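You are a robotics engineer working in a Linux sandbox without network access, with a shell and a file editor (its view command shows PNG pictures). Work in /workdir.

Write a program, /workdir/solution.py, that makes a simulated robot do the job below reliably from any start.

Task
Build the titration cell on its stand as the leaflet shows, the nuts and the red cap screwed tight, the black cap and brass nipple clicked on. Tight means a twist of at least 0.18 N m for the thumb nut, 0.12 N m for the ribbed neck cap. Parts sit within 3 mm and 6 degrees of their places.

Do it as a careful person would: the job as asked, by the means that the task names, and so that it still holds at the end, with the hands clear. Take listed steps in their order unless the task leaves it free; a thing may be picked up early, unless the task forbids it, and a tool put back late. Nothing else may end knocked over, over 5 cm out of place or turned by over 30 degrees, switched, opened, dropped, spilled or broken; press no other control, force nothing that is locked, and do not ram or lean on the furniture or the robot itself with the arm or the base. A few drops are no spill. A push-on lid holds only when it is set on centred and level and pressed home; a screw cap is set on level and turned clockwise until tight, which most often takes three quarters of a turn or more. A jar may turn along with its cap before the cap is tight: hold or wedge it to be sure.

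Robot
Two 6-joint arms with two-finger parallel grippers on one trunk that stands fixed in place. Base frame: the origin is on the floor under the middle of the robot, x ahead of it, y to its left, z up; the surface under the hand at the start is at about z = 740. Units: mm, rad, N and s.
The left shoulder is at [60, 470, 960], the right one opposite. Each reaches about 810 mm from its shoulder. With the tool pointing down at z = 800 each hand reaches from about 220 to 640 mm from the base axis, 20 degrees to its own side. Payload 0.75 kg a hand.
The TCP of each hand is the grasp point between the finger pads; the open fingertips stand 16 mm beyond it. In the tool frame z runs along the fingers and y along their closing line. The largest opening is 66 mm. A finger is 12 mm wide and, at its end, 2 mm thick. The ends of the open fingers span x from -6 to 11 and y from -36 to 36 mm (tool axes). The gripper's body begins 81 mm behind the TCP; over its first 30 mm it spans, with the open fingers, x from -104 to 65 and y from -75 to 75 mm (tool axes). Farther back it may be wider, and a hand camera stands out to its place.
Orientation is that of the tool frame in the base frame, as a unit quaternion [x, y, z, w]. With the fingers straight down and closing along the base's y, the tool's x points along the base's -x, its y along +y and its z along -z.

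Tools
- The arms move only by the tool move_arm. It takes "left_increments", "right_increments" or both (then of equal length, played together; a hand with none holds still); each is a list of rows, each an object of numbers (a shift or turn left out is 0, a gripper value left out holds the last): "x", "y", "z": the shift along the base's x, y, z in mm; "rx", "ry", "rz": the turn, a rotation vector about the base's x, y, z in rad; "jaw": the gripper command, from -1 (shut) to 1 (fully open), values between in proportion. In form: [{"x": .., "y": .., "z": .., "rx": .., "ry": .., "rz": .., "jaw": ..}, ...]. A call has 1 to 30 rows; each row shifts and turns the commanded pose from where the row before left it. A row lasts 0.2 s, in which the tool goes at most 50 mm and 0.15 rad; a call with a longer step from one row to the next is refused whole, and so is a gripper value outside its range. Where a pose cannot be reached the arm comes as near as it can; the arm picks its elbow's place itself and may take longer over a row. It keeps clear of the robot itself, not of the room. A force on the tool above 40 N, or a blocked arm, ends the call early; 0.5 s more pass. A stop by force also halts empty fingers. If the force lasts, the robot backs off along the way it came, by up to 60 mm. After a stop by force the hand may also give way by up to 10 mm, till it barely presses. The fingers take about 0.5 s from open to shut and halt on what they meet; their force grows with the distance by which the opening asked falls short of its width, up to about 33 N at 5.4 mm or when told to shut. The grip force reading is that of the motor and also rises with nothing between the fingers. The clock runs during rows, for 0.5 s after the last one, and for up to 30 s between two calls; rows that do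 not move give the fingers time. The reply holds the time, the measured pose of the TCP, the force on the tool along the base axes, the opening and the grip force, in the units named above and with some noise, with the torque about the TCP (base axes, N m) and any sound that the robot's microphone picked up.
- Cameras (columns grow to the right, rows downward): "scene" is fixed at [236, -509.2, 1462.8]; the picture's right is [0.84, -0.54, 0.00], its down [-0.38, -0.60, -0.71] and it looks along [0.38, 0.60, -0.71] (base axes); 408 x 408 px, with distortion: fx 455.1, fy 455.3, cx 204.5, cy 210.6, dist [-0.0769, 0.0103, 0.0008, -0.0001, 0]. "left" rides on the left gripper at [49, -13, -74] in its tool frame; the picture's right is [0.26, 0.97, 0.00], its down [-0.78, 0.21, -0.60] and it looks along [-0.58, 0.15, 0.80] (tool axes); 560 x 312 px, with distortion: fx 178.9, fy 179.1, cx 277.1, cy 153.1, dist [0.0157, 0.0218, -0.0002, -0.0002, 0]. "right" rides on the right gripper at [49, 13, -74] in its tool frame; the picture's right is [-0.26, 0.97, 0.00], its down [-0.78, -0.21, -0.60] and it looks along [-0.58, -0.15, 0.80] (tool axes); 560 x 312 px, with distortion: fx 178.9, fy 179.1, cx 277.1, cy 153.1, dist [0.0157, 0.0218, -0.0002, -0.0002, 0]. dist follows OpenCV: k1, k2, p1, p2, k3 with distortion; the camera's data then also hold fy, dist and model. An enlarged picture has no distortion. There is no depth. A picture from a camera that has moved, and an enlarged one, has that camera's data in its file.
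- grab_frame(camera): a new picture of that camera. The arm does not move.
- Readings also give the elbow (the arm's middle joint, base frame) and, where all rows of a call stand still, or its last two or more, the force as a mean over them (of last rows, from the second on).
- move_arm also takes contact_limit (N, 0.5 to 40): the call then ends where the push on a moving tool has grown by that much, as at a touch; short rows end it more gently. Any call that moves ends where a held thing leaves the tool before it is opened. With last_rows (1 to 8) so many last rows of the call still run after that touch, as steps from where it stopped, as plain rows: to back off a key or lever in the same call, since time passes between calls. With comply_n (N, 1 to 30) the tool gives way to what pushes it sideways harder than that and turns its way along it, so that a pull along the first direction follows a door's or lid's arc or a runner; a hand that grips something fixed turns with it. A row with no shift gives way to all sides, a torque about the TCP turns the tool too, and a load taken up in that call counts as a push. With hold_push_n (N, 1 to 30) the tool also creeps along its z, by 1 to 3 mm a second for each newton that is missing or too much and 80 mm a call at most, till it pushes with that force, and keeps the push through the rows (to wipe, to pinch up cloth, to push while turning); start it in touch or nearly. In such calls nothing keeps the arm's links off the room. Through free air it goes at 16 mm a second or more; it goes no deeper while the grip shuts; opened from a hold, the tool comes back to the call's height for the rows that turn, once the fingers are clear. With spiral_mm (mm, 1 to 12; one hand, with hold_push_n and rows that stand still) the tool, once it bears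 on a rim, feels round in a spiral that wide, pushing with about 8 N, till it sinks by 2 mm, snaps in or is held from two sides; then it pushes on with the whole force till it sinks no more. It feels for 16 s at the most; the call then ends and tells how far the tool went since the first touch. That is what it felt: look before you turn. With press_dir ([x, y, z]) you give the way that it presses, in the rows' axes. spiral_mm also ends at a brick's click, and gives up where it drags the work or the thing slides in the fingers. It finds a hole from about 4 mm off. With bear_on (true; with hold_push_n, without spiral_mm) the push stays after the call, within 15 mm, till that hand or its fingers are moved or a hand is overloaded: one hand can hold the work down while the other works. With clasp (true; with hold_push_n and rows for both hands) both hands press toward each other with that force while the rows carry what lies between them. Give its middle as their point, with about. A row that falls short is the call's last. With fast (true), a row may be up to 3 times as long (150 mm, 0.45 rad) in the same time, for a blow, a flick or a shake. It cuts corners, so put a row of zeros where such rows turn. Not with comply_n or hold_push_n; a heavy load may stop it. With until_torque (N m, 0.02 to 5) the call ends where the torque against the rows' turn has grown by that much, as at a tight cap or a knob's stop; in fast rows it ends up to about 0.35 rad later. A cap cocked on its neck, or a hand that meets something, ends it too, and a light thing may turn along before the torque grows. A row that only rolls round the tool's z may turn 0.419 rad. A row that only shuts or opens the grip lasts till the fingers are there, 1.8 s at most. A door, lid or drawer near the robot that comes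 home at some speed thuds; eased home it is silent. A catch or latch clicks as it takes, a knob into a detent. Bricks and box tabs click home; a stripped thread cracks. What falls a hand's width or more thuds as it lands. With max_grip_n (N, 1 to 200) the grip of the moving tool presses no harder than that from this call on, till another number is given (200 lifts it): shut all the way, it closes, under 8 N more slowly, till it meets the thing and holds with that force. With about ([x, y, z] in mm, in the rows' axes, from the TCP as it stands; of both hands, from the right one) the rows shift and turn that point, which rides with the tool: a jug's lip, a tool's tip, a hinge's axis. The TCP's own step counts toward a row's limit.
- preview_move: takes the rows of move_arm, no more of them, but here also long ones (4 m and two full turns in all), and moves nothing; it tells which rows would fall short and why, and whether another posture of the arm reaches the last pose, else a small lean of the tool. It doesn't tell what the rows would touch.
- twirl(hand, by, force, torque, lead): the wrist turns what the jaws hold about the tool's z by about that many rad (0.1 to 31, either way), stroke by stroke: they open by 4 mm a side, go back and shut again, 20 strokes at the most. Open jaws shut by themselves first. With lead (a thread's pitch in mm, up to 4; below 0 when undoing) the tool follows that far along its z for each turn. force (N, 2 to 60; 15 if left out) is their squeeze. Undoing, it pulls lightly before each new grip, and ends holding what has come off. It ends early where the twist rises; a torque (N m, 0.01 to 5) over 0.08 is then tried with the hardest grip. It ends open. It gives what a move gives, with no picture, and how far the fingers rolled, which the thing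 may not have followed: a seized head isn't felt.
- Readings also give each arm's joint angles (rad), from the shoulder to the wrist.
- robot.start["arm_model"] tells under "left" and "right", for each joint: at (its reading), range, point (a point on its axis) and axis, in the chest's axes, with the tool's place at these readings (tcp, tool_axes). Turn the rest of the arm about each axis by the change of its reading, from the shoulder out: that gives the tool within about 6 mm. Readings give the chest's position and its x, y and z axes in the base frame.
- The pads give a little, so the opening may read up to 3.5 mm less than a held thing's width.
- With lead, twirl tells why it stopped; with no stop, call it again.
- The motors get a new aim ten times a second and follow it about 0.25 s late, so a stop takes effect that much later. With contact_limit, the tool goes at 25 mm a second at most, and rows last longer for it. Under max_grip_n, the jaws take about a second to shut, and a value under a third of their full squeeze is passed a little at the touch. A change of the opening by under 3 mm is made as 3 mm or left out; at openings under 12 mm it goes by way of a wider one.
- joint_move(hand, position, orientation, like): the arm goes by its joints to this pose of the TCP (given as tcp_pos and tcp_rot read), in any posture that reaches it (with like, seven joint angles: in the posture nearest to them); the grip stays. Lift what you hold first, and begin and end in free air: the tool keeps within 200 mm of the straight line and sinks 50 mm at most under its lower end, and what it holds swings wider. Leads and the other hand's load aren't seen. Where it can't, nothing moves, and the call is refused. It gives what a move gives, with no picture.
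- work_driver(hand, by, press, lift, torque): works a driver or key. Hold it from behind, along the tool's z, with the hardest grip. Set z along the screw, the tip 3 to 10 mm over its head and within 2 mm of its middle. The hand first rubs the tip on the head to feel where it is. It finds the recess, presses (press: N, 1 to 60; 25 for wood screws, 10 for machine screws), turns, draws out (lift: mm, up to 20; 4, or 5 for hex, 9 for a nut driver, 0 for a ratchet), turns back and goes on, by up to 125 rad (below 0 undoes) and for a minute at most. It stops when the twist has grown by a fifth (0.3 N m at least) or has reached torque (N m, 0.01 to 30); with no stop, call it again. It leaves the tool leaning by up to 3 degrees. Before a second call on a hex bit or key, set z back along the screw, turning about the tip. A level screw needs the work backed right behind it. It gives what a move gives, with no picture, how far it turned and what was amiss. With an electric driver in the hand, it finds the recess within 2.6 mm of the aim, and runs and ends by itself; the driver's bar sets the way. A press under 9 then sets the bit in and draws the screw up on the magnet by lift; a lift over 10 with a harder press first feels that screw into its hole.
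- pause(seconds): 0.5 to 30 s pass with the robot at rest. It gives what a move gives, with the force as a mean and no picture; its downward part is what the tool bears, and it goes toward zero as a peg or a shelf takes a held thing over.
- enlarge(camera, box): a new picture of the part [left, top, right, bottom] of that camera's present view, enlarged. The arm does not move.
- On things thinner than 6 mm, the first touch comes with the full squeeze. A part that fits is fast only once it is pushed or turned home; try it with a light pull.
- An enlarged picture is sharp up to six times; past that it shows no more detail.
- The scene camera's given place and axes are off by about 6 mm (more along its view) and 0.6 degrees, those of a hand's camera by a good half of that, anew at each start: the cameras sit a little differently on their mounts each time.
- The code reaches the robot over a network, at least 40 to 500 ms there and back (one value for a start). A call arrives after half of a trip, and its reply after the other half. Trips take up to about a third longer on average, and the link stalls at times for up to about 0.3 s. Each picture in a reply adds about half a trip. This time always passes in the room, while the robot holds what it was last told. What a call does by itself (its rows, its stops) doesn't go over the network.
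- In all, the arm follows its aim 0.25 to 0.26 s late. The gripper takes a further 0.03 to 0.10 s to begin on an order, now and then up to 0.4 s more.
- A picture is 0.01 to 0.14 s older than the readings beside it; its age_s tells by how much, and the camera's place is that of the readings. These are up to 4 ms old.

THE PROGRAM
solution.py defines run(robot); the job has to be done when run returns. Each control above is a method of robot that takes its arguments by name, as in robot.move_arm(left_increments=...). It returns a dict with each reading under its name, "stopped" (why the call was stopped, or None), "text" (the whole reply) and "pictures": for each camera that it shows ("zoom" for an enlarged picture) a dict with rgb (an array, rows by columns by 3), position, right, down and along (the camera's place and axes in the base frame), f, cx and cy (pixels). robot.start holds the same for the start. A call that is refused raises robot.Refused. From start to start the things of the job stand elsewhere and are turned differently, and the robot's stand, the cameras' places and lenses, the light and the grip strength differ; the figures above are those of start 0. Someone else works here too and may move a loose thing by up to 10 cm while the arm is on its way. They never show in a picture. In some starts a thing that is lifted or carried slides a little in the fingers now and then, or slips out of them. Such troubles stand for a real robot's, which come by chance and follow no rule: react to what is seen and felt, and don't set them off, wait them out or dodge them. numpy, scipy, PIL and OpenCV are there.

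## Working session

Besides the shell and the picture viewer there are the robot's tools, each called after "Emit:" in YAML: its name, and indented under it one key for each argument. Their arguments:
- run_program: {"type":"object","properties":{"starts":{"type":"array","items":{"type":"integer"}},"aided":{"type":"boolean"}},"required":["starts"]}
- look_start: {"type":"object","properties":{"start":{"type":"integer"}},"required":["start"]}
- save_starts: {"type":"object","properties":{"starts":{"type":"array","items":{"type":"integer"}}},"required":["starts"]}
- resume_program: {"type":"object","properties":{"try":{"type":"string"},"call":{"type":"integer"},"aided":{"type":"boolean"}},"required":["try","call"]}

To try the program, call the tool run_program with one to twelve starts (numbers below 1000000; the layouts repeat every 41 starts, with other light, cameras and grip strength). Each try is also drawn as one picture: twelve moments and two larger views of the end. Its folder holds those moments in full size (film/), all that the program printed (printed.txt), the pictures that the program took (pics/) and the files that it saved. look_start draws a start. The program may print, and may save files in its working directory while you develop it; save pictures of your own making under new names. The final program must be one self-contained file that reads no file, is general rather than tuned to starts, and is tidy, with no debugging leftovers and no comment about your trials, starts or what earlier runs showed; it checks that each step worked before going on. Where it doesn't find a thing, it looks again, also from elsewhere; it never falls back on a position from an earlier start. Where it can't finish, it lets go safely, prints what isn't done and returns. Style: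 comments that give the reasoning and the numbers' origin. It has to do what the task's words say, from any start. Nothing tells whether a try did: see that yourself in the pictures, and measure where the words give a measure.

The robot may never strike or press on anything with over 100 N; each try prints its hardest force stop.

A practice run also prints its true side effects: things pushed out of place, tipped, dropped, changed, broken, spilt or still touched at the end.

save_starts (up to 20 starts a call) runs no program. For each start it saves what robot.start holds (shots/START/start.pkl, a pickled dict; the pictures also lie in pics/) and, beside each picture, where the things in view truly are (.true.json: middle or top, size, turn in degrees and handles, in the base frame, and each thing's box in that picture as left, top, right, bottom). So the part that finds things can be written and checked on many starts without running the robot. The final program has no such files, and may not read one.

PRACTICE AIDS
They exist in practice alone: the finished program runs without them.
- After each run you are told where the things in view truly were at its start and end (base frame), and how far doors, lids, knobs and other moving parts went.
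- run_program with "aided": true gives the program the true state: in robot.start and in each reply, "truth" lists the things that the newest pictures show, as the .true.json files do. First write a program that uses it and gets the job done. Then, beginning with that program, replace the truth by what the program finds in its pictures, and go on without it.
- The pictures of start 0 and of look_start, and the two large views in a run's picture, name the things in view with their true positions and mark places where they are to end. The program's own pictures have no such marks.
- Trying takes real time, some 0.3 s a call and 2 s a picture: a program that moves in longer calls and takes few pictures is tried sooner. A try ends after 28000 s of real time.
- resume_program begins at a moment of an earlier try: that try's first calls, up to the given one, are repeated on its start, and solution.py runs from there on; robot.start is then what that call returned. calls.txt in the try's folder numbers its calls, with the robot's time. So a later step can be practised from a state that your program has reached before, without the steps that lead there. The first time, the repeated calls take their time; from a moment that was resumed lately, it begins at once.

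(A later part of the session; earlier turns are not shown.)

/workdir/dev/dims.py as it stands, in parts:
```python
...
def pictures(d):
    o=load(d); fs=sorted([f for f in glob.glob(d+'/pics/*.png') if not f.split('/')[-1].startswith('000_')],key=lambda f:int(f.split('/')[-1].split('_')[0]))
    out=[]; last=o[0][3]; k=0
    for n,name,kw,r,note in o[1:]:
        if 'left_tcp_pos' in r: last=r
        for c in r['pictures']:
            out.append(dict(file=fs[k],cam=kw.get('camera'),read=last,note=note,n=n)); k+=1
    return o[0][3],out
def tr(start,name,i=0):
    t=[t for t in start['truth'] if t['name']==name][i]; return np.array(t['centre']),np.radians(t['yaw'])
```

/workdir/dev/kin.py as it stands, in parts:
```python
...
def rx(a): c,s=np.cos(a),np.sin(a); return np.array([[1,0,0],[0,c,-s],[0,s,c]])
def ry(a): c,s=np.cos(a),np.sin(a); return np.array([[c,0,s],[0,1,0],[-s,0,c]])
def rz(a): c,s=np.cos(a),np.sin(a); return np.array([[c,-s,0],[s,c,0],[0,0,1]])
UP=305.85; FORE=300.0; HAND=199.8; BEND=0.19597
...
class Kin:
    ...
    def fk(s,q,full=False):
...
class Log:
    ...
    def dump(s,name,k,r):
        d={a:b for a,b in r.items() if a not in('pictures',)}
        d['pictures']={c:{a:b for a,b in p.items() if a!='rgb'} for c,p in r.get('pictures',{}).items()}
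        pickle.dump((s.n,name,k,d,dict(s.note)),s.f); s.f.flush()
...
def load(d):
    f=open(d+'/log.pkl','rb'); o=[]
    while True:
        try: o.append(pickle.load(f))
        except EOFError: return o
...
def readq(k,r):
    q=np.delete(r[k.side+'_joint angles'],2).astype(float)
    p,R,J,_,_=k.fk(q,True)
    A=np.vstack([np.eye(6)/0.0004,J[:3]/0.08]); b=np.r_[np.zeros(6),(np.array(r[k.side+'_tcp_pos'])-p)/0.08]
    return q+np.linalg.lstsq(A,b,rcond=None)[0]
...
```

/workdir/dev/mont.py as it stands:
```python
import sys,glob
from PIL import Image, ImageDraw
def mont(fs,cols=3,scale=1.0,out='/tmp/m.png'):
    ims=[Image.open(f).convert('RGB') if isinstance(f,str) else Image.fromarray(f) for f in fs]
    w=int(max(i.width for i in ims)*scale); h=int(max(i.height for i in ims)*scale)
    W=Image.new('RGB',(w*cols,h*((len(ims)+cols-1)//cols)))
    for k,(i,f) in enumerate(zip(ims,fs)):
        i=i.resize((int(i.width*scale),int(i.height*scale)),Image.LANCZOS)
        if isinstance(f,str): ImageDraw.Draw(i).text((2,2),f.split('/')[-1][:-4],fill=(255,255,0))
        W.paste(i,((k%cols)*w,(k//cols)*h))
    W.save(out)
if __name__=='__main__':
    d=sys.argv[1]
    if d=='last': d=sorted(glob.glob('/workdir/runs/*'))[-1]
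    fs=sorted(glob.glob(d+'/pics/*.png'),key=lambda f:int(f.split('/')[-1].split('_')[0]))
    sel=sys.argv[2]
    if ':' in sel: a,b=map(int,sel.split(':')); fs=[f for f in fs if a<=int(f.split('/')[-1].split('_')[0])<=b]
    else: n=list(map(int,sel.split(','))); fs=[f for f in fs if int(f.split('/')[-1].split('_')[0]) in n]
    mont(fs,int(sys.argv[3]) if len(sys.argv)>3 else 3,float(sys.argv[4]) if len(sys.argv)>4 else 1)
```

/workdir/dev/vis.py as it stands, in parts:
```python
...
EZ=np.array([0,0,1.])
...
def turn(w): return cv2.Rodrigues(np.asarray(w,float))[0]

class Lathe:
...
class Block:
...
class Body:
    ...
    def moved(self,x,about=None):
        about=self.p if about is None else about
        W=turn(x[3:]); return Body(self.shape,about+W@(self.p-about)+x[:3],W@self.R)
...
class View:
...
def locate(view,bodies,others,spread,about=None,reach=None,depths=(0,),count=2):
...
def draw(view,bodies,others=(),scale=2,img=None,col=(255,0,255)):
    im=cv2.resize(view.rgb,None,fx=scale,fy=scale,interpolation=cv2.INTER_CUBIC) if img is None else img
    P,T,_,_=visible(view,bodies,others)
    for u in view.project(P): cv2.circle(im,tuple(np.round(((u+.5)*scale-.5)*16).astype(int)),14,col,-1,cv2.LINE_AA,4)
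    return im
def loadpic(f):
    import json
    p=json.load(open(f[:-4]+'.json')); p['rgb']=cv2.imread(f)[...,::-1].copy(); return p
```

View /tmp/m1.png

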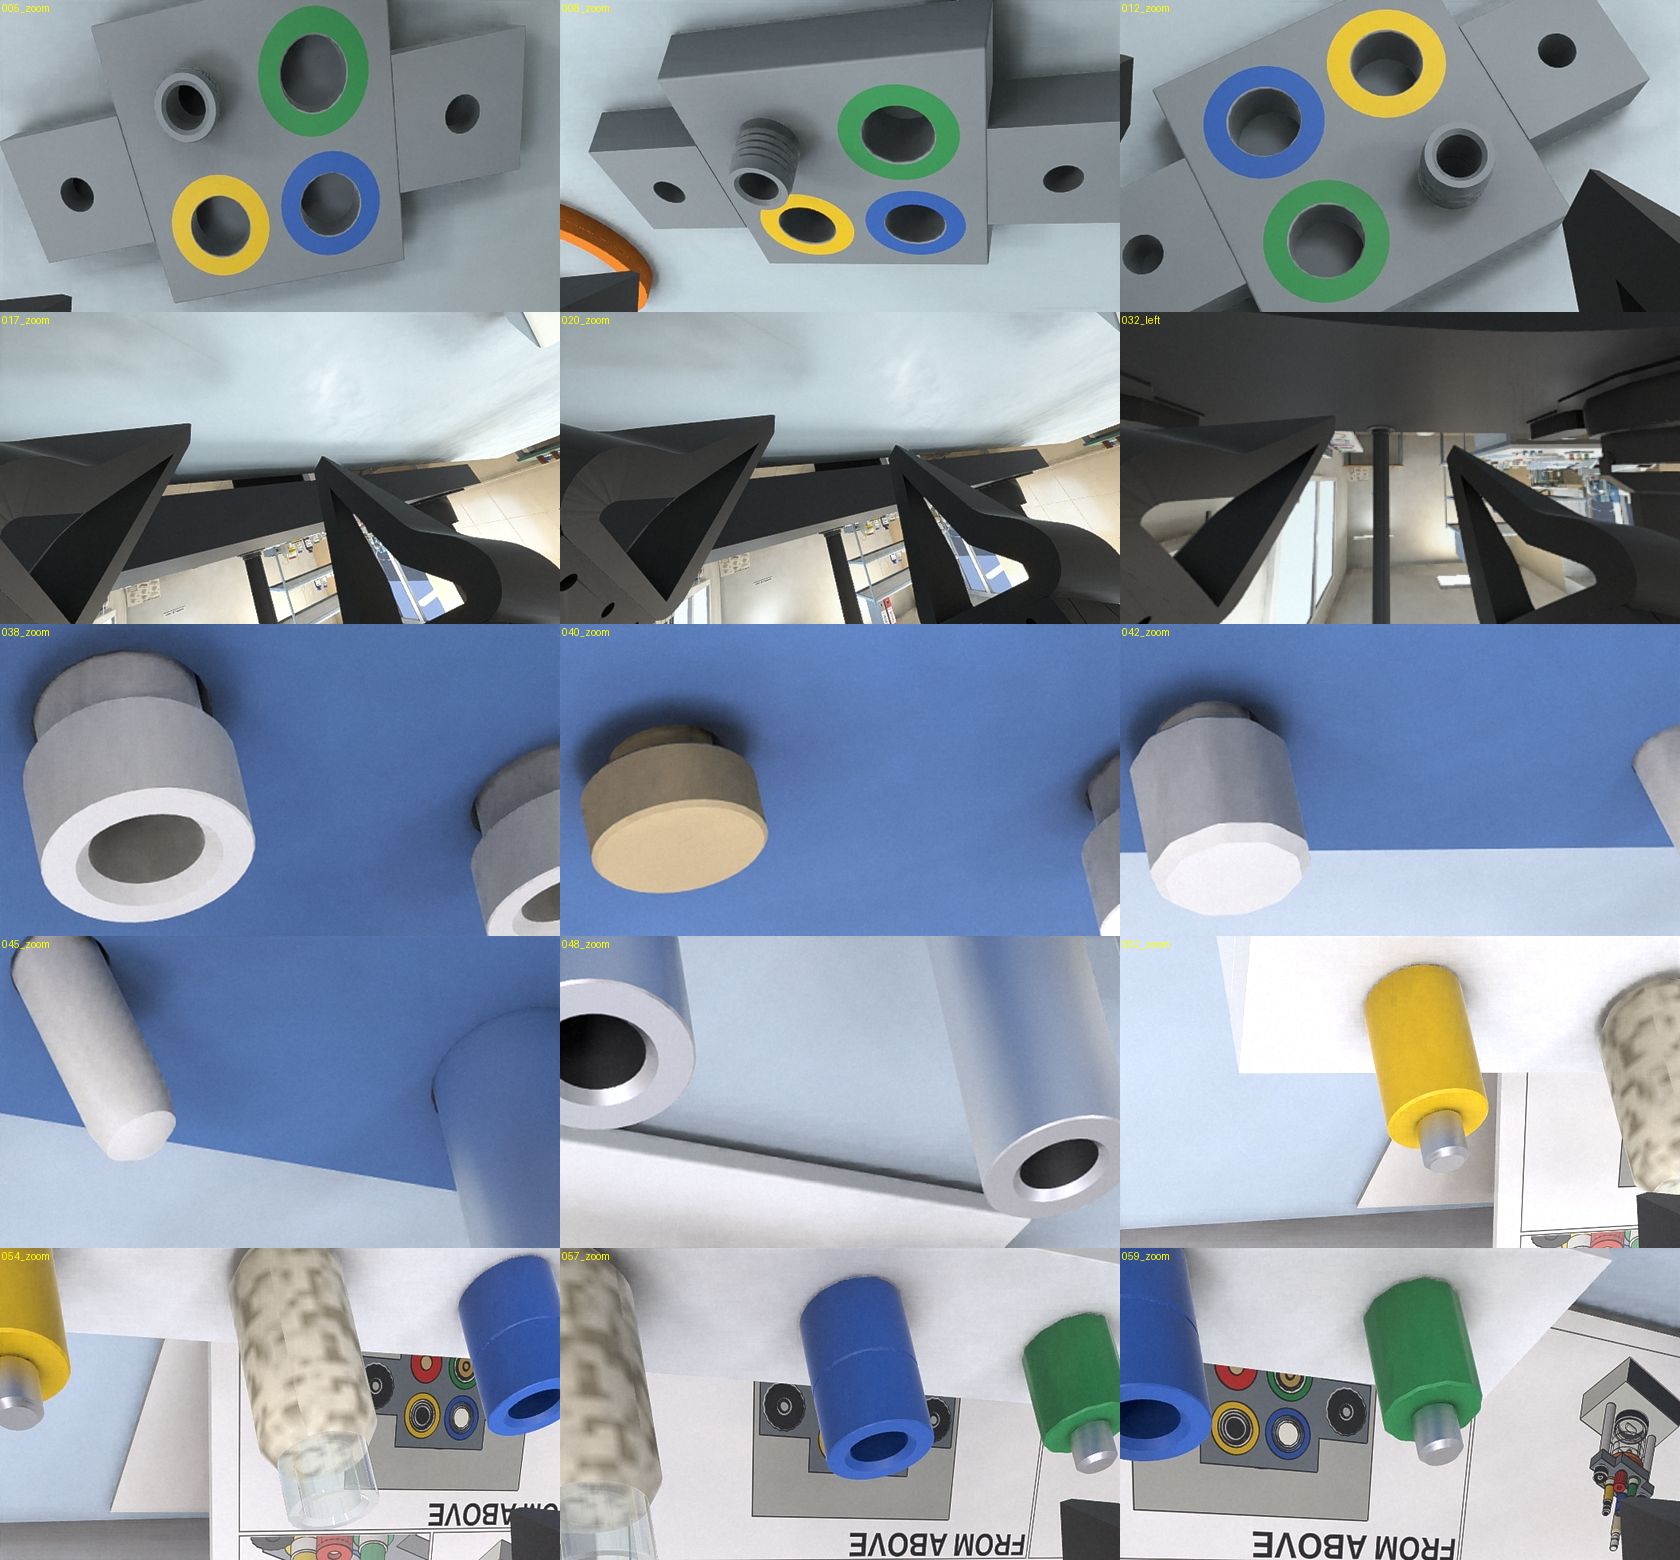

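View /tmp/m.png

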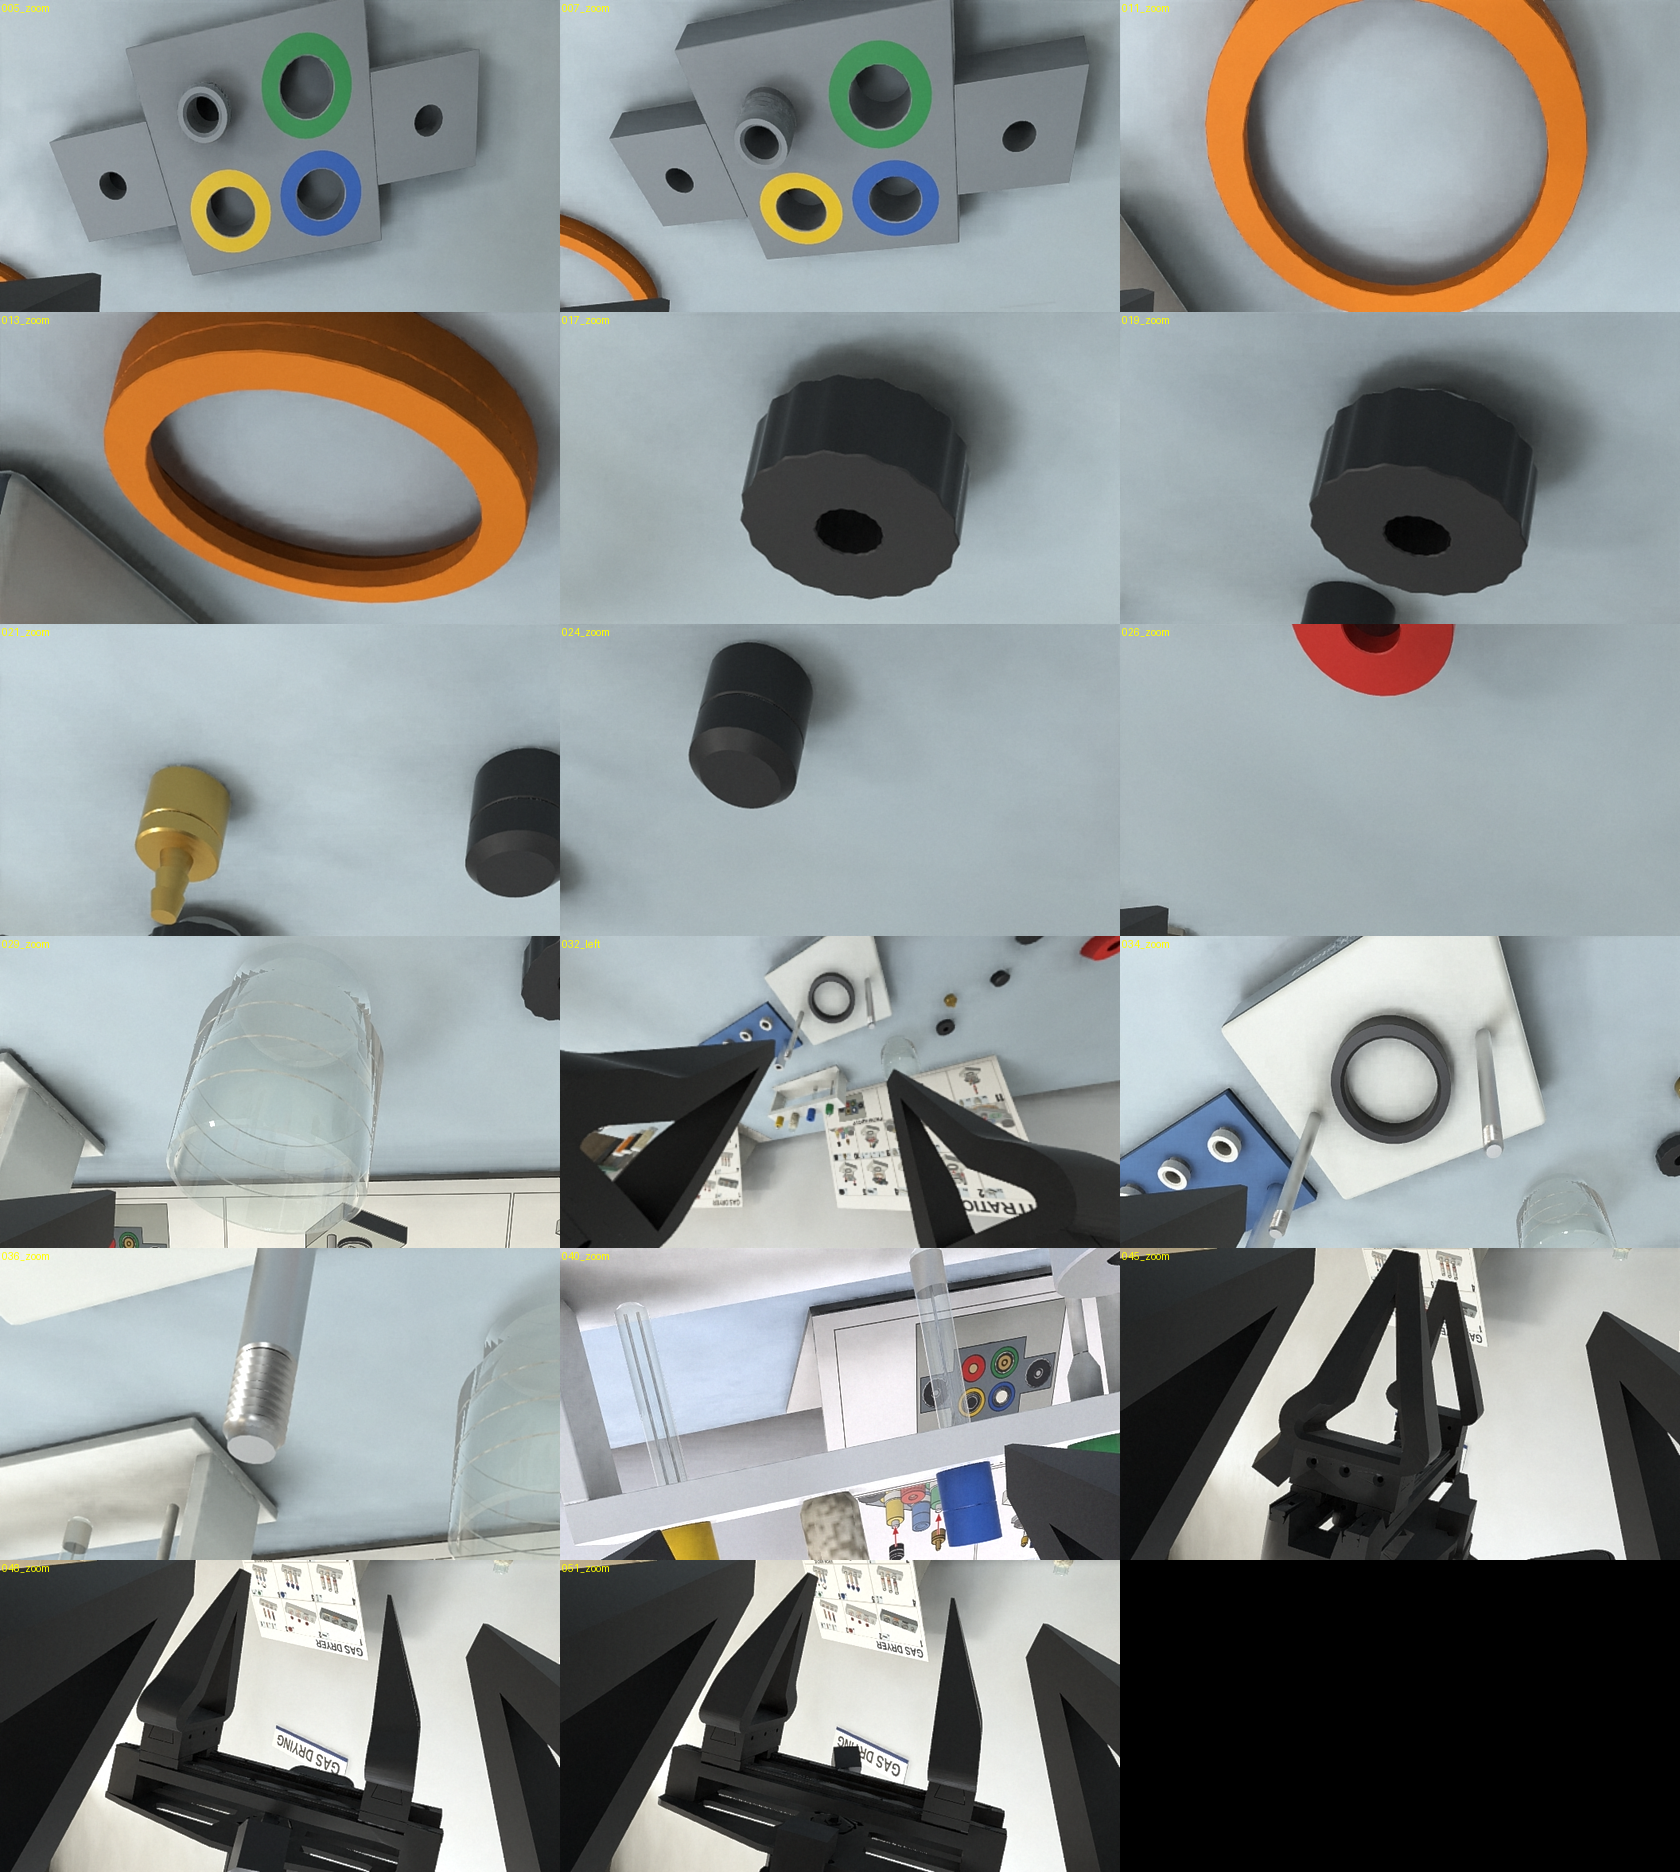

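```bash
cd /workdir; cat /tmp/h.py; echo ------; cat /tmp/t.py; ls /tmp/*.py; python3 - <<'E'
import sys; sys.path.insert(0,'dev')
from dims import *
st,P=pictures('runs/012_start2'); print(len(P)); print(P[0]); print(st['arm_model']['left'])
E
```

```text
import sys; sys.path.insert(0,'/workdir/dev')
from dims import *
def stand(D):
    H,cy=D['H'],D['cy']
    S=[Block([-D['a'],-D['b'],0],[D['a'],D['b'],H]),Lathe([(D['ri'],H),(D['ro'],H),(D['ro'],D['rt']),(D['rc'],D['rt']),(D['ri'],D['rz'])],(0,cy,0))]
    for x in (-55,55): S.append(Lathe([(0,H),(D['rp'],H),(D['rp'],D['top']-2),(2.6,D['top']),(0,D['top'])],(x,cy,0)))
    return S
D=dict(a=74.3,b=64.3,H=36,cy=0,ri=25,ro=33.5,rt=48,rc=27.5,rz=45,rp=4,top=147)
V=[];B=[]
for run in (0,2):
    st,pics=pictures('runs/012_start%d'%run); c,yaw=tr(st,'cell stand')
    for p in [p for p in pics if p['note']['tag']=='stand'][::7]:
        v=View(loadpic(p['file'])); b=Body(stand(D),[c[0],c[1],740],rz(yaw))
        x,s,H,n=locate(v,[b],[],[15,15,15,.03,.03,.03],reach=25,depths=(-10,0,10),count=2);  V.append(v);B.append(b.moved(x))
D=bundle(stand,D,['H','ri','ro','rt','rc','rz'],V,B,(4,3,2,1.5)); D=bundle(stand,D,[k for k in D if k!='top'],V,B,(1.5,1,.7,.7))
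for b in B: print(b.p.round(1),np.degrees(Rot.from_matrix(b.R).as_euler('xyz')).round(2))
mont([draw(v,[b],scale=1.5) for v,b in list(zip(V,B))[1::3]],2)
------
import sys; sys.path.insert(0,'/workdir/dev')
from dims import *
def tray(D):
    H=D['H']
    S=[Block([-D['a'],-D['b'],0],[D['a'],D['b'],H])]
    for x in (-82.5,-27.5,27.5): S.append(Lathe([(5.5,4),(D['s1'],4),(D['s1'],D['sz']),(D['s2'],D['sz']),(D['s2'],D['st']),(D['sc'],D['st']),(D['si'],D['sd'])],(x,-27.5,0)))
    for x in (-82.5,-27.5): S.append(Lathe([(4.6,4),(D['p1'],4),(D['p1'],D['pt']),(D['pc'],D['pt']),(D['pi'],D['pd'])],(x,27.5,0)))
    S.append(Lathe([(0,4),(D['b1'],4),(D['b1'],D['bz']),(D['b2'],D['bt']),(0,D['bt'])],(27.5,27.5,0)))
    S.append(Lathe([(0,4),(5,4),(5,D['ez']),(D['e1'],D['ez']),(D['e1'],D['et']),(0,D['et'])],(82.5,-27.5,0)))
    S.append(Lathe([(0,4),(5,4),(5,D['vz']),(D['v1'],D['vz']),(D['v1'],D['vt']-1),(D['v1']-1,D['vt']),(0,D['vt'])],(82.5,27.5,0)))
    return S
D=dict(H=8,a=110,b=55,s1=8.3,sz=14,s2=10.5,st=25,sc=7.3,si=5.7,sd=23,p1=9,pt=83.5,pc=6.2,pi=4.7,pd=82,b1=4.3,bz=26,b2=3,bt=29,ez=13,e1=7.5,et=19,vz=13,v1=8,vt=25)
V=[];B=[]
for run in (0,2,3):
    st,pics=pictures('runs/012_start%d'%run); c,yaw=tr(st,'small stir bar'); c=c-rz(yaw)@[27.5,27.5,0]
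    for p in [p for p in pics if p['note']['tag']=='tray'][::5]:
        v=View(loadpic(p['file'])); b=Body(tray(D),[c[0],c[1],740],rz(yaw))
        x,s,H,n=locate(v,[b],[],[15,15,15,.05,.05,.05],reach=25,depths=(-10,0,10),count=2);  V.append(v);B.append(b.moved(x))
D=bundle(tray,D,['H','a','b','st','pt'],V,B,(5,4,3,2,1.5)); D=bundle(tray,D,list(D),V,B,(1.5,1,.7,.7))
for b in B: print(b.p.round(1),np.degrees(Rot.from_matrix(b.R).as_euler('xyz')).round(2))
from PIL import Image
a=np.array(Image.open('/tmp/m1.png'))
mont([a[:468,:840],a[468:,840:]]+[draw(v,[b],scale=1.5) for v,b in list(zip(V,B))[1::7]],2)
/tmp/a.py
/tmp/b.py
/tmp/c.py
/tmp/h.py
/tmp/t.py
80
{'file': 'runs/012_start2/pics/005_zoom.png', 'cam': 'left', 'read': {'stopped': None, 'text': "time_s: 5.6\nleft_tcp_pos: [381.1, 442.0, 900.0]\nleft_tcp_rot: [0.543, 0.812, 0.001, 0.215]\nleft_ft_force: [4.8, 0.6, -0.4]\nleft_mean force: [4.33, -0.08, -0.67]\nleft_torque: [0.04, 0.12, -0.05]\nleft_finger_gap: 65.9\nleft_grip_force: 0.0\nleft_joint angles: [-0.072, -0.147, 0.0, 2.379, 0.461, 0.609, -1.592]\nleft_elbow: [75.2, 471.0, 1265.2]\nright_tcp_pos: [349.8, -299.3, 989.4]\nright_tcp_rot: [-0.246, 0.969, -0.004, -0.016]\nright_ft_force: [3.7, 2.0, 0.2]\nright_mean force: [4.18, 2.71, 0.72]\nright_torque: [-0.06, 0.04, -0.03]\nright_finger_gap: 65.9\nright_grip_force: 0.1\nright_joint angles: [0.532, -0.026, 0.0, 1.841, 0.0, 1.361, 0.035]\nright_elbow: [104.9, -443.8, 1261.2]\nleft joints allow a turn about the tool's z of: [1.396, -4.538]\nchest position: [-0.0, -0.1, 960.1]\nchest axes: [[1.0, 0.0, 0.0], [0.0, 1.0, 0.0], [0.0, 0.0, 1.0]]", 'time_s': 5.6, 'left_tcp_pos': [381.1, 442.0, 900.0], 'left_tcp_rot': [0.543, 0.812, 0.001, 0.215], 'left_ft_force': [4.8, 0.6, -0.4], 'left_mean force': [4.33, -0.08, -0.67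], 'left_torque': [0.04, 0.12, -0.05], 'left_finger_gap': 65.9, 'left_grip_force': 0.0, 'left_joint angles': [-0.072, -0.147, 0.0, 2.379, 0.461, 0.609, -1.592], 'left_elbow': [75.2, 471.0, 1265.2], 'right_tcp_pos': [349.8, -299.3, 989.4], 'right_tcp_rot': [-0.246, 0.969, -0.004, -0.016], 'right_ft_force': [3.7, 2.0, 0.2], 'right_mean force': [4.18, 2.71, 0.72], 'right_torque': [-0.06, 0.04, -0.03], 'right_finger_gap': 65.9, 'right_grip_force': 0.1, 'right_joint angles': [0.532, -0.026, 0.0, 1.841, 0.0, 1.361, 0.035], 'right_elbow': [104.9, -443.8, 1261.2], "left joints allow a turn about the tool's z of": [1.396, -4.538], 'chest position': [-0.0, -0.1, 960.1], 'chest axes': [[1.0, 0.0, 0.0], [0.0, 1.0, 0.0], [0.0, 0.0, 1.0]], 'truth': [{'name': 'cell stand', 'centre': [524.0, 76.0, 813.0], 'size': [150.0, 130.0, 147.0], 'yaw': -78.0, 'tilt': 0, 'foot_top_z': [740.0, 887.0]}, {'name': 'cell cup', 'centre': [625.0, 241.0, 777.0], 'size': [66.0, 66.0, 75.0], 'yaw': -68.0, 'tilt': 0, 'foot_top_z': [740.0, 815.0]}, {'name': 'cell gasket', 'centre': [369.0, 151.0, 745.0], 'size': [75.0, 75.0, 10.0], 'yaw': -77.0, 'tilt': 0, 'foot_top_z': [740.0, 750.0]}, {'name': 'cell head', 'centre': [458.0, 390.0, 754.0], 'size': [142.0, 74.0, 28.0], 'yaw': -64.0, 'tilt': 0, 'foot_top_z': [740.0, 768.0]}, {'name': 'spacer', 'centre': [443.0, -90.0, 784.0], 'size': [18.0, 18.0, 80.0], 'yaw': -63.0, 'tilt': 0, 'foot_top_z': [744.0, 823.0]}, {'name': 'spacer', 'centre': [468.0, -139.0, 784.0], 'size': [18.0, 18.0, 80.0], 'yaw': -63.0, 'tilt': 0, 'foot_top_z': [744.0, 823.0]}, {'name': 'small stir bar', 'centre': [493.0, -188.0, 756.0], 'size': [9.0, 9.0, 25.0], 'yaw': -63.0, 'tilt': 0, 'foot_top_z': [744.0, 769.0]}, {'name': 'joint sleeve', 'centre': [394.0, -115.0, 754.0], 'size': [21.0, 21.0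, 21.0], 'yaw': -63.0, 'tilt': 0, 'foot_top_z': [744.0, 765.0]}, {'name': 'joint sleeve', 'centre': [419.0, -164.0, 754.0], 'size': [21.0, 21.0, 21.0], 'yaw': -63.0, 'tilt': 0, 'foot_top_z': [744.0, 765.0]}, {'name': 'joint sleeve', 'centre': [444.0, -213.0, 754.0], 'size': [21.0, 21.0, 21.0], 'yaw': -63.0, 'tilt': 0, 'foot_top_z': [744.0, 765.0]}, {'name': 'septum plug', 'centre': [469.0, -262.0, 751.0], 'size': [15.0, 15.0, 15.0], 'yaw': -63.0, 'tilt': 0, 'foot_top_z': [744.0, 759.0]}, {'name': 'generator electrode', 'centre': [638.0, -131.0, 806.0], 'size': [19.0, 19.0, 101.0], 'yaw': -75.0, 'tilt': 0, 'foot_top_z': [756.0, 857.0]}, {'name': 'indicator electrode', 'centre': [663.0, -227.0, 810.0], 'size': [18.0, 18.0, 104.0], 'yaw': -75.0, 'tilt': 0, 'foot_top_z': [758.0, 862.0]}, {'name': 'gas inlet', 'centre': [626.0, -82.0, 807.0], 'size': [18.0, 18.0, 102.0], 'yaw': -75.0, 'tilt': 0, 'foot_top_z': [756.0, 858.0]}, {'name': 'bead tube', 'centre': [651.0, -179.0, 848.0], 'size': [21.0, 21.0, 59.0], 'yaw': -75.0, 'tilt': 0, 'foot_top_z': [819.0, 878.0]}, {'name': 'vent stopper', 'centre': [518.0, -237.0, 754.0], 'size': [16.0, 16.0, 21.0], 'yaw': -63.0, 'tilt': 0, 'foot_top_z': [744.0, 765.0]}], 'pictures': {}}, 'note': {'left_qc': array([-0.07663281, -0.16912592,  2.37802185,  0.47821914,  0.60594263,
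       -1.61001664]), 'right_qc': array([ 5.30472371e-01, -5.51704007e-02,  1.83796221e+00, -3.81665520e-18,
        1.35880084e+00,  3.04723713e-02]), 'tag': 'head'}, 'n': 4}
{'at': [0.67492, 0.27227, 0.0, 1.44251, 0.00297, 1.44007, 0.673], 'range': [[-3.05433, 3.05433], [-1.81514, 1.22173], [0.0, 0.0], [0.03491, 3.10669], [-3.05433, 3.05433], [-1.8326, 2.19911], [-3.05433, 3.05433]], 'point': [[60.0, 470.0, -48.0], [60.0, 470.0, 0.0], [60.0, 470.0, 0.0], [167.8, 383.7, 272.9], [322.3, 260.1, 244.2], [399.6, 198.2, 229.9], [398.3, 198.9, 125.1]], 'axis': [[0.0, 0.0, -1.0], [0.6248, 0.7808, 0.0], [0.0, 0.0, 0.0], [0.6248, 0.7808, 0.0], [-0.7727, 0.6183, 0.1435], [0.6245, 0.781, -0.003], [0.0122, -0.006, 0.9999]], 'slides': [False, False, False, False, False, False, False], 'tcp': [397.2, 199.4, 30.2], 'tool_axes': [[-0.9999, 0.0006, 0.0114], [0.0007, 1.0, 0.006], [-0.0114, 0.006, -0.9999]]}
```

```bash
cd /workdir; cat > dev/parts.py <<'E'
from vis import *
def head_shape():
    S=[Block([-37,-37,0],[37,37,14]),Block([37,-17,0],[71,17,14]),Block([-71,-17,0],[-37,17,14])]
    for x in (-55,55): S.append(Lathe([(4.6,13),(4.7,13),(4.7,14.01),(4.6,14.01)],(x,0,0),glass=True,plain=(0,1,2)))
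    for x,y in ((-16.5,-16.5),(-16.5,16.5),(16.5,16.5)): S.append(Lathe([(8.63,13.9),(14.45,13.9),(14.45,14.05),(8.63,14.05)],(x,y,0),glass=True,plain=(0,1)))
    S.append(Lathe([(5.3,14),(7.5,14),(7.5,28),(5.3,28)],(16.5,-16.5,0),plain=(0,)))
    return S
def stand_shape():
    H=38
    S=[Block([-74.6,-64.3,0],[74.6,64.3,H]),Lathe([(26.5,H),(33.8,H),(33.8,52),(28.4,52),(26.5,49)])]
    for x in (-55,55): S.append(Lathe([(0,H),(3.95,H),(3.95,145),(2.6,147),(0,147)],(x,0,0)))
    return S
def tray(D):
    H=D['H']
    S=[Block([-D['a'],-D['b'],0],[D['a'],D['b'],H])]
    for x in (-82.5,-27.5,27.5): S.append(Lathe([(5.5,4),(D['s1'],4),(D['s1'],D['sz']),(D['s2'],D['sz']),(D['s2'],D['st']),(D['sc'],D['st']),(D['si'],D['sd'])],(x,-27.5,0)))
    for x in (-82.5,-27.5): S.append(Lathe([(4.6,4),(D['p1'],4),(D['p1'],D['pt']),(D['pc'],D['pt']),(D['pi'],D['pd'])],(x,27.5,0)))
    S.append(Lathe([(0,4),(D['b1'],4),(D['b1'],D['bz']),(D['b2'],D['bt']),(0,D['bt'])],(27.5,27.5,0)))
    S.append(Lathe([(0,4),(5,4),(5,D['ez']),(D['e1'],D['ez']),(D['e1'],D['et']),(0,D['et'])],(82.5,-27.5,0)))
    S.append(Lathe([(0,4),(5,4),(5,D['vz']),(D['v1'],D['vz']),(D['v1'],D['vt']-1),(D['v1']-1,D['vt']),(0,D['vt'])],(82.5,27.5,0)))
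    return S
TRAY=dict(H=8,a=110,b=52,s1=8.2,sz=15,s2=10.5,st=25,sc=7.3,si=5.7,sd=23.4,p1=9,pt=83.5,pc=6.2,pi=4.7,pd=82,b1=4.3,bz=27,b2=3,bt=29,ez=13,e1=7.5,et=19,vz=13,v1=8,vt=25)
def darkmask(v):
    g=v.img.max(2); m=(g<75).astype(np.uint8); m=cv2.morphologyEx(m,cv2.MORPH_OPEN,np.ones((9,9)))
    n,l,st,_=cv2.connectedComponentsWithStats(m); out=np.zeros(m.shape,np.uint8)
    for i in range(1,n):
        if st[i,1]+st[i,3]>=m.shape[0]: out[l==i]=1
    return cv2.dilate(out,np.ones((9,9)))>0
E
cat > /tmp/f.py <<'E'
import sys,pickle; sys.path.insert(0,'/workdir/dev')
from dims import *
from parts import *
out=[];ims=[]
for run in map(int,sys.argv[1:]):
    st,pics=pictures('runs/012_start%d'%run); out=[]
    for p in pics:
        tag=p['note']['tag']
        if tag=='head': c,yaw=tr(st,'cell head'); sh=head_shape()
        elif tag=='stand': c,yaw=tr(st,'cell stand'); sh=stand_shape()
        else: c,yaw=tr(st,'small stir bar'); c=c-rz(yaw)@[27.5,27.5,0]; sh=tray(TRAY)
        v=View(loadpic(p['file'])); v.mask=darkmask(v); b=Body(sh,[c[0],c[1],740],rz(yaw))
        x,s,H,n=locate(v,[b],[],[20,20,20,.08,.08,.08],reach=40,depths=(-15,0,15),count=3)
        m=b.moved(x); out.append(dict(p,tag=tag,b0=(b.p,b.R),b=(m.p,m.R),H=H,s=s,npts=n,eye=v.eye,C=v.C))
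    pickle.dump((st['arm_model'],st['chest position'],st['chest axes'],out),open('/tmp/fit%d.pkl'%run,'wb'))
    print(run,' '.join('%s%.2f'%(o['tag'][0],o['s']) for o in out))
E
export OMP_NUM_THREADS=1 OPENBLAS_NUM_THREADS=1; time (python3 /tmp/f.py 0 1 & python3 /tmp/f.py 2 3; wait)
```

```text
0 h0.76 h0.75 h0.76 h0.76 h0.76 h0.76 h0.76 h0.76 h0.76 h0.76 h0.75 h0.74 h0.76 h0.76 h0.75 h0.75 h0.75 h0.75 h0.75 h0.75 s0.73 s0.70 s0.75 s0.75 s0.74 s0.72 s0.74 s0.73 s0.71 s0.75 s0.74 s0.74 s0.74 s0.71 s0.75 s0.75 s0.72 s0.74 s0.74 s0.74 s0.72 s0.71 s0.72 s0.72 s0.70 s0.73 s0.71 s0.72 s0.69 s0.71 s0.71 s0.71 s0.73 s0.72 s0.70 s0.69 s0.72 s0.67 s0.72 s0.72 t0.66 t0.68 t0.64 t0.63 t0.67 t0.68 t0.69 t0.67 t0.68 t0.69 t0.67 t0.69 t0.64 t0.65 t0.67 t0.67 t0.68 t0.67 t0.63 t0.62
1 h0.76 h0.74 h0.75 h0.75 h0.74 h0.75 h0.76 h0.76 h0.75 h0.74 h0.74 h0.73 h0.73 h0.73 h0.71 h0.74 h0.74 h0.74 h0.74 h0.75 s0.72 s0.74 s0.72 s0.73 s0.74 s0.74 s0.71 s0.72 s0.73 s0.70 s0.71 s0.69 s0.74 s0.71 s0.53 s0.58 s0.73 s0.72 s0.72 s0.73 s0.67 s0.70 s0.72 s0.70 s0.69 s0.69 s0.70 s0.70 s0.70 s0.69 s0.69 s0.69 s0.68 s0.72 s0.71 s0.71 s0.72 s0.71 s0.69 s0.69 t0.65 t0.63 t0.65 t0.64 t0.66 t0.68 t0.66 t0.65 t0.66 t0.61 t0.61 t0.65 t0.68 t0.62 t0.60 t0.64 t0.64 t0.60 t0.64 t0.61
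2 h0.75 h0.75 h0.75 h0.75 h0.75 h0.76 h0.75 h0.76 h0.75 h0.74 h0.75 h0.74 h0.74 h0.75 h0.73 h0.74 h0.74 h0.73 h0.73 h0.73 s0.69 s0.74 s0.71 s0.73 s0.69 s0.73 s0.74 s0.73 s0.70 s0.69 s0.68 s0.69 s0.68 s0.70 s0.71 s0.69 s0.72 s0.72 s0.72 s0.72 s0.72 s0.73 s0.70 s0.70 s0.71 s0.73 s0.72 s0.71 s0.71 s0.71 s0.73 s0.73 s0.72 s0.72 s0.69 s0.65 s0.66 s0.71 s0.73 s0.73 t0.49 t0.64 t0.49 t0.39 t0.67 t0.50 t0.58 t0.58 t0.52 t0.45 t0.51 t0.52 t0.66 t0.61 t0.62 t0.63 t0.62 t0.55 t0.51 t0.51
3 h0.76 h0.74 h0.75 h0.74 h0.73 h0.73 h0.75 h0.75 h0.74 h0.73 h0.73 h0.73 h0.73 h0.73 h0.70 h0.70 h0.75 h0.73 h0.75 h0.74 s0.71 s0.72 s0.71 s0.71 s0.69 s0.73 s0.71 s0.71 s0.71 s0.73 s0.71 s0.72 s0.72 s0.71 s0.72 s0.70 s0.70 s0.70 s0.71 s0.69 s0.71 s0.69 s0.72 s0.71 s0.71 s0.74 s0.72 s0.72 s0.70 s0.72 s0.70 s0.67 s0.74 s0.70 s0.65 s0.64 s0.66 s0.70 s0.71 s0.71 t0.68 t0.64 t0.68 t0.69 t0.67 t0.65 t0.66 t0.65 t0.65 t0.66 t0.66 t0.67 t0.68 t0.64 t0.64 t0.63 t0.64 t0.64 t0.59 t0.61
real	0m17.851s
user	0m34.176s
sys	0m0.457s
```

```bash
cd /workdir; cat > /tmp/k.py <<'E'
import sys,pickle; sys.path.insert(0,'/workdir/dev')
from vis import *
from kin import *
from scipy.optimize import least_squares
np.set_printoptions(precision=2,suppress=True,linewidth=200)
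def grav(k,q):
    p,R,J,E,W=k.fk(q,True); ax=J[3:].T; pt=[k.S,k.S,E,W,W,W]
    ms=[(1.2,(k.S+E)/2,1),(1.0,(E+W)/2,2),(0.4,W,3),(0.9,W+R[:,2]*80,5)]
    return np.array([sum(m*9.81e-3*np.cross(c-pt[i],[0,0,-1])@ax[i] for m,c,l in ms if l>=i) for i in range(6)])
def truefk(k,q,g,sg,P):
    dq=P['off']+P['flex']*g+P['play']*sg
    q=q+dq
    B0=turn(np.r_[P['bt'],0]); A=B0@rz(k.s*q[0])@rx(P['tw'][0]); E=k.S+P['bp']+A@ry(q[1]+BEND)@EZ*(UP+P['len'][0])
    B=A@ry(q[1])@turn([P['tw'][1],0,P['tw'][2]])@ry(q[2]); W=E+B@EZ*(FORE+P['len'][1])
    R=B@rx(P['tw'][3])@rz(k.s*q[3])@rx(P['tw'][4])@ry(q[4])@rx(P['tw'][5])@rz(k.s*q[5])
    return W+R[:,2]*HAND,R
SD=dict(off=[.04]*6,flex=[0,.01,.01,.03,.03,0],play=[.02]*6,bt=[.02]*2,bp=[5]*3,len=[5,5],tw=[.02]*6,cp=[4]*3,cr=[.01]*3,f=[.01])
def fit(run,side,use,show=True,sgn='move'):
    am,cp,ca,out=pickle.load(open('/tmp/fit%d.pkl'%run,'rb'))
    k=Kin(side,{'arm_model':am,'chest position':np.array([0,0,960.])})
    D=[o for o in out if o['cam']==side and o['s']>(.6 if o['tag']=='tray' else .64)]
    tags=sorted({o['tag'] for o in D}); prev=None
    for o in D:
        o['q']=readq(k,o['read']); o['g']=grav(k,o['q']); p,R=k.fk(o['q'])
        o['sg']=np.zeros(6) if prev is None else np.clip((o['q']-prev)/0.01,-1,1); prev=o['q']
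        if sgn=='grav': o['sg']=np.tanh(o['g']/0.1)
        o['ce']=R.T@(o['eye']-p); o['cC']=o['C']@R
        o['op']=o['C']@(o['b'][0]-o['eye']); o['oR']=o['C']@o['b'][1]
        cov=np.linalg.inv(o['H'])+np.diag([.05,.05,.05,.0003,.0003,.0003])**2
        o['L']=np.linalg.cholesky(np.linalg.inv(cov)).T
    sd=np.concatenate([SD[u] for u in use]+[[.3,.3,.005]]*len(tags))
    def unpack(z):
        z=z*sd; P={a:np.zeros(len(b)) for a,b in SD.items()}; i=0
        for u in use: P[u]=z[i:i+len(SD[u])]; i+=len(SD[u])
        return P,{t:z[i+3*j:][:3] for j,t in enumerate(tags)}
    def errs(z):
        P,O=unpack(z); E=[]
        for o in D:
            p,R=truefk(k,o['q'],o['g'],o['sg'],P); eye=p+R@(o['ce']+P['cp']); C=turn(P['cr'])@o['cC']@R.T
            bp=o['b0'][0]+[*O[o['tag']][:2],0]; bR=rz(O[o['tag']][2])@o['b0'][1]
            v=C@(bp-eye); v=v*[1,1,1+P['f'][0]]
            E.append(np.r_[o['C'].T@(v-o['op']),o['C'].T@Rot.from_matrix(C@bR@o['oR'].T).as_rotvec()])
        return np.array(E)
    def res(z): return np.r_[np.concatenate([o['L']@e for o,e in zip(D,errs(z))]),z]
    r=least_squares(res,np.zeros(len(sd)),method='lm'); E=errs(r.x); P,O=unpack(r.x)
    S,_=unpack(np.sqrt(np.diag(np.linalg.inv(r.jac.T@r.jac))))
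    print(run,side,'+'.join(use),'chi %.2f'%np.sqrt(np.mean(r.fun**2)),'mm',E[:,:3].std(0),'deg',np.degrees(E[:,3:].std(0)))
    if show:
        for u in use:
            m=1 if u in('bp','len','cp') else 1000; print('    ',u,P[u]*m,'  sd',S[u]*m)
    return D,E
if __name__=='__main__':
  for run in (0,2):
    for side in ('left','right'):
        fit(run,side,['cp','cr'],0)
        fit(run,side,['off','cp','cr'],0)
        fit(run,side,['off','flex','cp','cr'],0)
        fit(run,side,['off','flex','play','cp','cr'],0)
        fit(run,side,['off','flex','play','cp','cr'],0,'grav')
        fit(run,side,['off','flex','cp','cr','bt','bp','len','tw','f'],0)
        fit(run,side,['off','flex','play','cp','cr','bt','bp','len','tw','f'])
E
export OMP_NUM_THREADS=1 OPENBLAS_NUM_THREADS=1; time python3 /tmp/k.py
```

```text
0 left cp+cr chi 9.88 mm [1.75 1.97 1.55] deg [0.48 0.51 0.35]
0 left off+cp+cr chi 1.10 mm [0.21 0.31 0.32] deg [0.16 0.16 0.07]
0 left off+flex+cp+cr chi 1.08 mm [0.22 0.3  0.33] deg [0.15 0.15 0.07]
0 left off+flex+play+cp+cr chi 1.07 mm [0.22 0.3  0.33] deg [0.15 0.15 0.07]
0 left off+flex+play+cp+cr chi 1.06 mm [0.22 0.3  0.33] deg [0.15 0.16 0.06]
0 left off+flex+cp+cr+bt+bp+len+tw+f chi 0.94 mm [0.2  0.28 0.35] deg [0.15 0.15 0.06]
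0 left off+flex+play+cp+cr+bt+bp+len+tw+f chi 0.92 mm [0.2  0.28 0.34] deg [0.15 0.15 0.06]
     off [  8.25  -7.95   2.36 -25.13  -6.94  18.33]   sd [1.86 2.75 1.38 0.81 0.84 9.51]
     flex [0.   0.09 0.34 4.35 4.33 0.  ]   sd [0.   0.12 0.25 2.5  2.15 0.  ]
     play [ 0.01  0.13  0.03  0.03 -0.04 -0.11]   sd [0.06 0.08 0.06 0.08 0.07 0.29]
     cp [1.31 1.42 2.22]   sd [0.19 0.48 0.62]
     cr [-7.13 -1.58  0.49]   sd [0.48 5.63 7.62]
     bt [1.94 5.4 ]   sd [1.39 1.68]
     bp [-1.71 -1.06  2.7 ]   sd [0.65 0.71 0.71]
     len [0.71 1.04]   sd [0.4  0.46]
     tw [-0.25 -0.42  0.8  -0.09 -1.04  0.58]   sd [1.13 0.86 0.73 1.26 0.99 1.65]
     f [-2.94]   sd [1.19]
0 right cp+cr chi 9.85 mm [1.75 1.67 1.26] deg [0.59 0.86 0.37]
0 right off+cp+cr chi 2.36 mm [0.34 0.31 0.53] deg [0.35 0.82 0.08]
0 right off+flex+cp+cr chi 2.24 mm [0.39 0.32 0.53] deg [0.33 0.8  0.09]
0 right off+flex+play+cp+cr chi 2.21 mm [0.39 0.32 0.53] deg [0.33 0.8  0.09]
0 right off+flex+play+cp+cr chi 2.20 mm [0.39 0.34 0.54] deg [0.33 0.8  0.08]
0 right off+flex+cp+cr+bt+bp+len+tw+f chi 1.97 mm [0.39 0.33 0.54] deg [0.34 0.74 0.1 ]
0 right off+flex+play+cp+cr+bt+bp+len+tw+f chi 1.94 mm [0.38 0.33 0.55] deg [0.34 0.74 0.1 ]
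     off [ -7.55 -23.76  22.71  18.49 -11.09 -11.96]   sd [1.91 4.42 3.69 0.58 0.92 9.5 ]
     flex [ 0.    0.92 -1.21 -6.29  7.76  0.  ]   sd [0.   0.19 0.45 2.29 1.8  0.  ]
     play [ 0.07  0.14  0.04  0.08  0.05 -0.05]   sd [0.05 0.09 0.08 0.09 0.1  0.23]
     cp [-1.53 -0.91  3.92]   sd [0.29 0.46 0.69]
     cr [5.76 7.22 1.42]   sd [0.42 5.65 7.54]
     bt [-6.08 -4.91]   sd [1.66 1.69]
     bp [-0.03 -0.56 -0.73]   sd [1.04 0.98 0.77]
     len [-0.8   1.68]   sd [0.51 0.54]
     tw [ 4.52  0.02 -0.11  0.98  0.14  0.83]   sd [1.05 0.45 0.73 0.98 0.88 1.04]
     f [12.66]   sd [1.85]
2 left cp+cr chi 17.42 mm [2.93 1.86 2.08] deg [1.04 0.96 0.55]
2 left off+cp+cr chi 1.19 mm [0.23 0.27 0.4 ] deg [0.25 0.16 0.06]
2 left off+flex+cp+cr chi 1.14 mm [0.23 0.27 0.39] deg [0.23 0.16 0.06]
2 left off+flex+play+cp+cr chi 1.10 mm [0.21 0.27 0.39] deg [0.23 0.16 0.06]
2 left off+flex+play+cp+cr chi 1.13 mm [0.23 0.27 0.39] deg [0.23 0.16 0.06]
2 left off+flex+cp+cr+bt+bp+len+tw+f chi 0.89 mm [0.17 0.22 0.34] deg [0.16 0.14 0.07]
2 left off+flex+play+cp+cr+bt+bp+len+tw+f chi 0.85 mm [0.16 0.21 0.34] deg [0.16 0.13 0.06]
     off [ 13.22   5.07   0.02 -38.95  -1.89  -5.49]   sd [1.6  3.56 1.95 0.86 0.9  9.49]
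     flex [ 0.   -0.07 -0.52  2.34  3.16  0.  ]   sd [0.   0.15 0.26 2.45 1.92 0.  ]
     play [-0.01 -0.02 -0.01 -0.08 -0.17 -0.23]   sd [0.05 0.09 0.05 0.08 0.06 0.28]
     cp [-0.37 -1.73 -3.  ]   sd [0.2  0.46 0.59]
     cr [-2.39 -5.8  -2.1 ]   sd [0.43 5.55 7.48]
     bt [ 3.37 -2.55]   sd [1.03 1.51]
     bp [-2.45 -1.72  0.86]   sd [0.7  0.69 0.76]
     len [0.42 0.31]   sd [0.41 0.41]
     tw [ 1.93  0.07  0.4   1.07  0.38 -1.28]   sd [1.05 0.67 0.7  1.13 0.85 1.23]
     f [-4.26]   sd [1.06]
2 right cp+cr chi 18.13 mm [2.44 3.87 3.75] deg [0.94 1.46 0.74]
2 right off+cp+cr chi 3.57 mm [0.36 0.61 0.75] deg [0.95 0.67 0.19]
2 right off+flex+cp+cr chi 3.22 mm [0.44 0.61 0.92] deg [0.88 0.57 0.2 ]
2 right off+flex+play+cp+cr chi 3.10 mm [0.44 0.63 0.94] deg [0.88 0.55 0.22]
2 right off+flex+play+cp+cr chi 3.17 mm [0.44 0.61 0.92] deg [0.88 0.57 0.2 ]
2 right off+flex+cp+cr+bt+bp+len+tw+f chi 2.40 mm [0.43 0.59 0.9 ] deg [0.66 0.57 0.22]
2 right off+flex+play+cp+cr+bt+bp+len+tw+f chi 2.27 mm [0.43 0.6  0.94] deg [0.64 0.53 0.24]
     off [ 16.92   4.3   23.66 -43.38 -49.5  -68.49]   sd [1.95 5.84 4.7  1.01 1.63 9.71]
     flex [ 0.    2.03 -2.4  37.18 38.7   0.  ]   sd [0.   0.24 0.57 2.6  2.51 0.  ]
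     play [-0.18 -0.26 -0.56 -0.08  0.09 -0.43]   sd [0.06 0.11 0.13 0.11 0.11 0.31]
     cp [-3.09 -1.54  5.61]   sd [0.42 0.48 0.8 ]
     cr [-4.12 -2.68  1.51]   sd [0.55 5.72 7.71]
     bt [ 24.93 -24.94]   sd [2.14 2.3 ]
     bp [-5.85 -3.42  8.53]   sd [1.05 1.08 1.21]
     len [-4.39  1.71]   sd [0.59 0.69]
     tw [ -2.91  -0.12  -0.36  -2.62   5.79 -11.56]   sd [1.67 0.73 0.73 0.93 1.06 1.52]
     f [-9.75]   sd [2.46]
real	0m33.648s
user	0m33.287s
sys	0m0.079s
```

```bash
cd /workdir; cat > /tmp/t.py <<'E'
import sys,pickle; sys.path.insert(0,'/workdir/dev')
from dims import *
from parts import *
V=[];B=[]
for run in (0,3):
    out=pickle.load(open('/tmp/fit%d.pkl'%run,'rb'))[3]
    for o in [o for o in out if o['tag']=='tray'][::5]:
        v=View(loadpic(o['file'])); v.mask=darkmask(v); V.append(v); B.append(Body(tray(TRAY),*o['b']))
mont([draw(v,[b],scale=1.5) for v,b in list(zip(V,B))[:4]],2)
E
python3 /tmp/t.py
```

```text
(no output)
```

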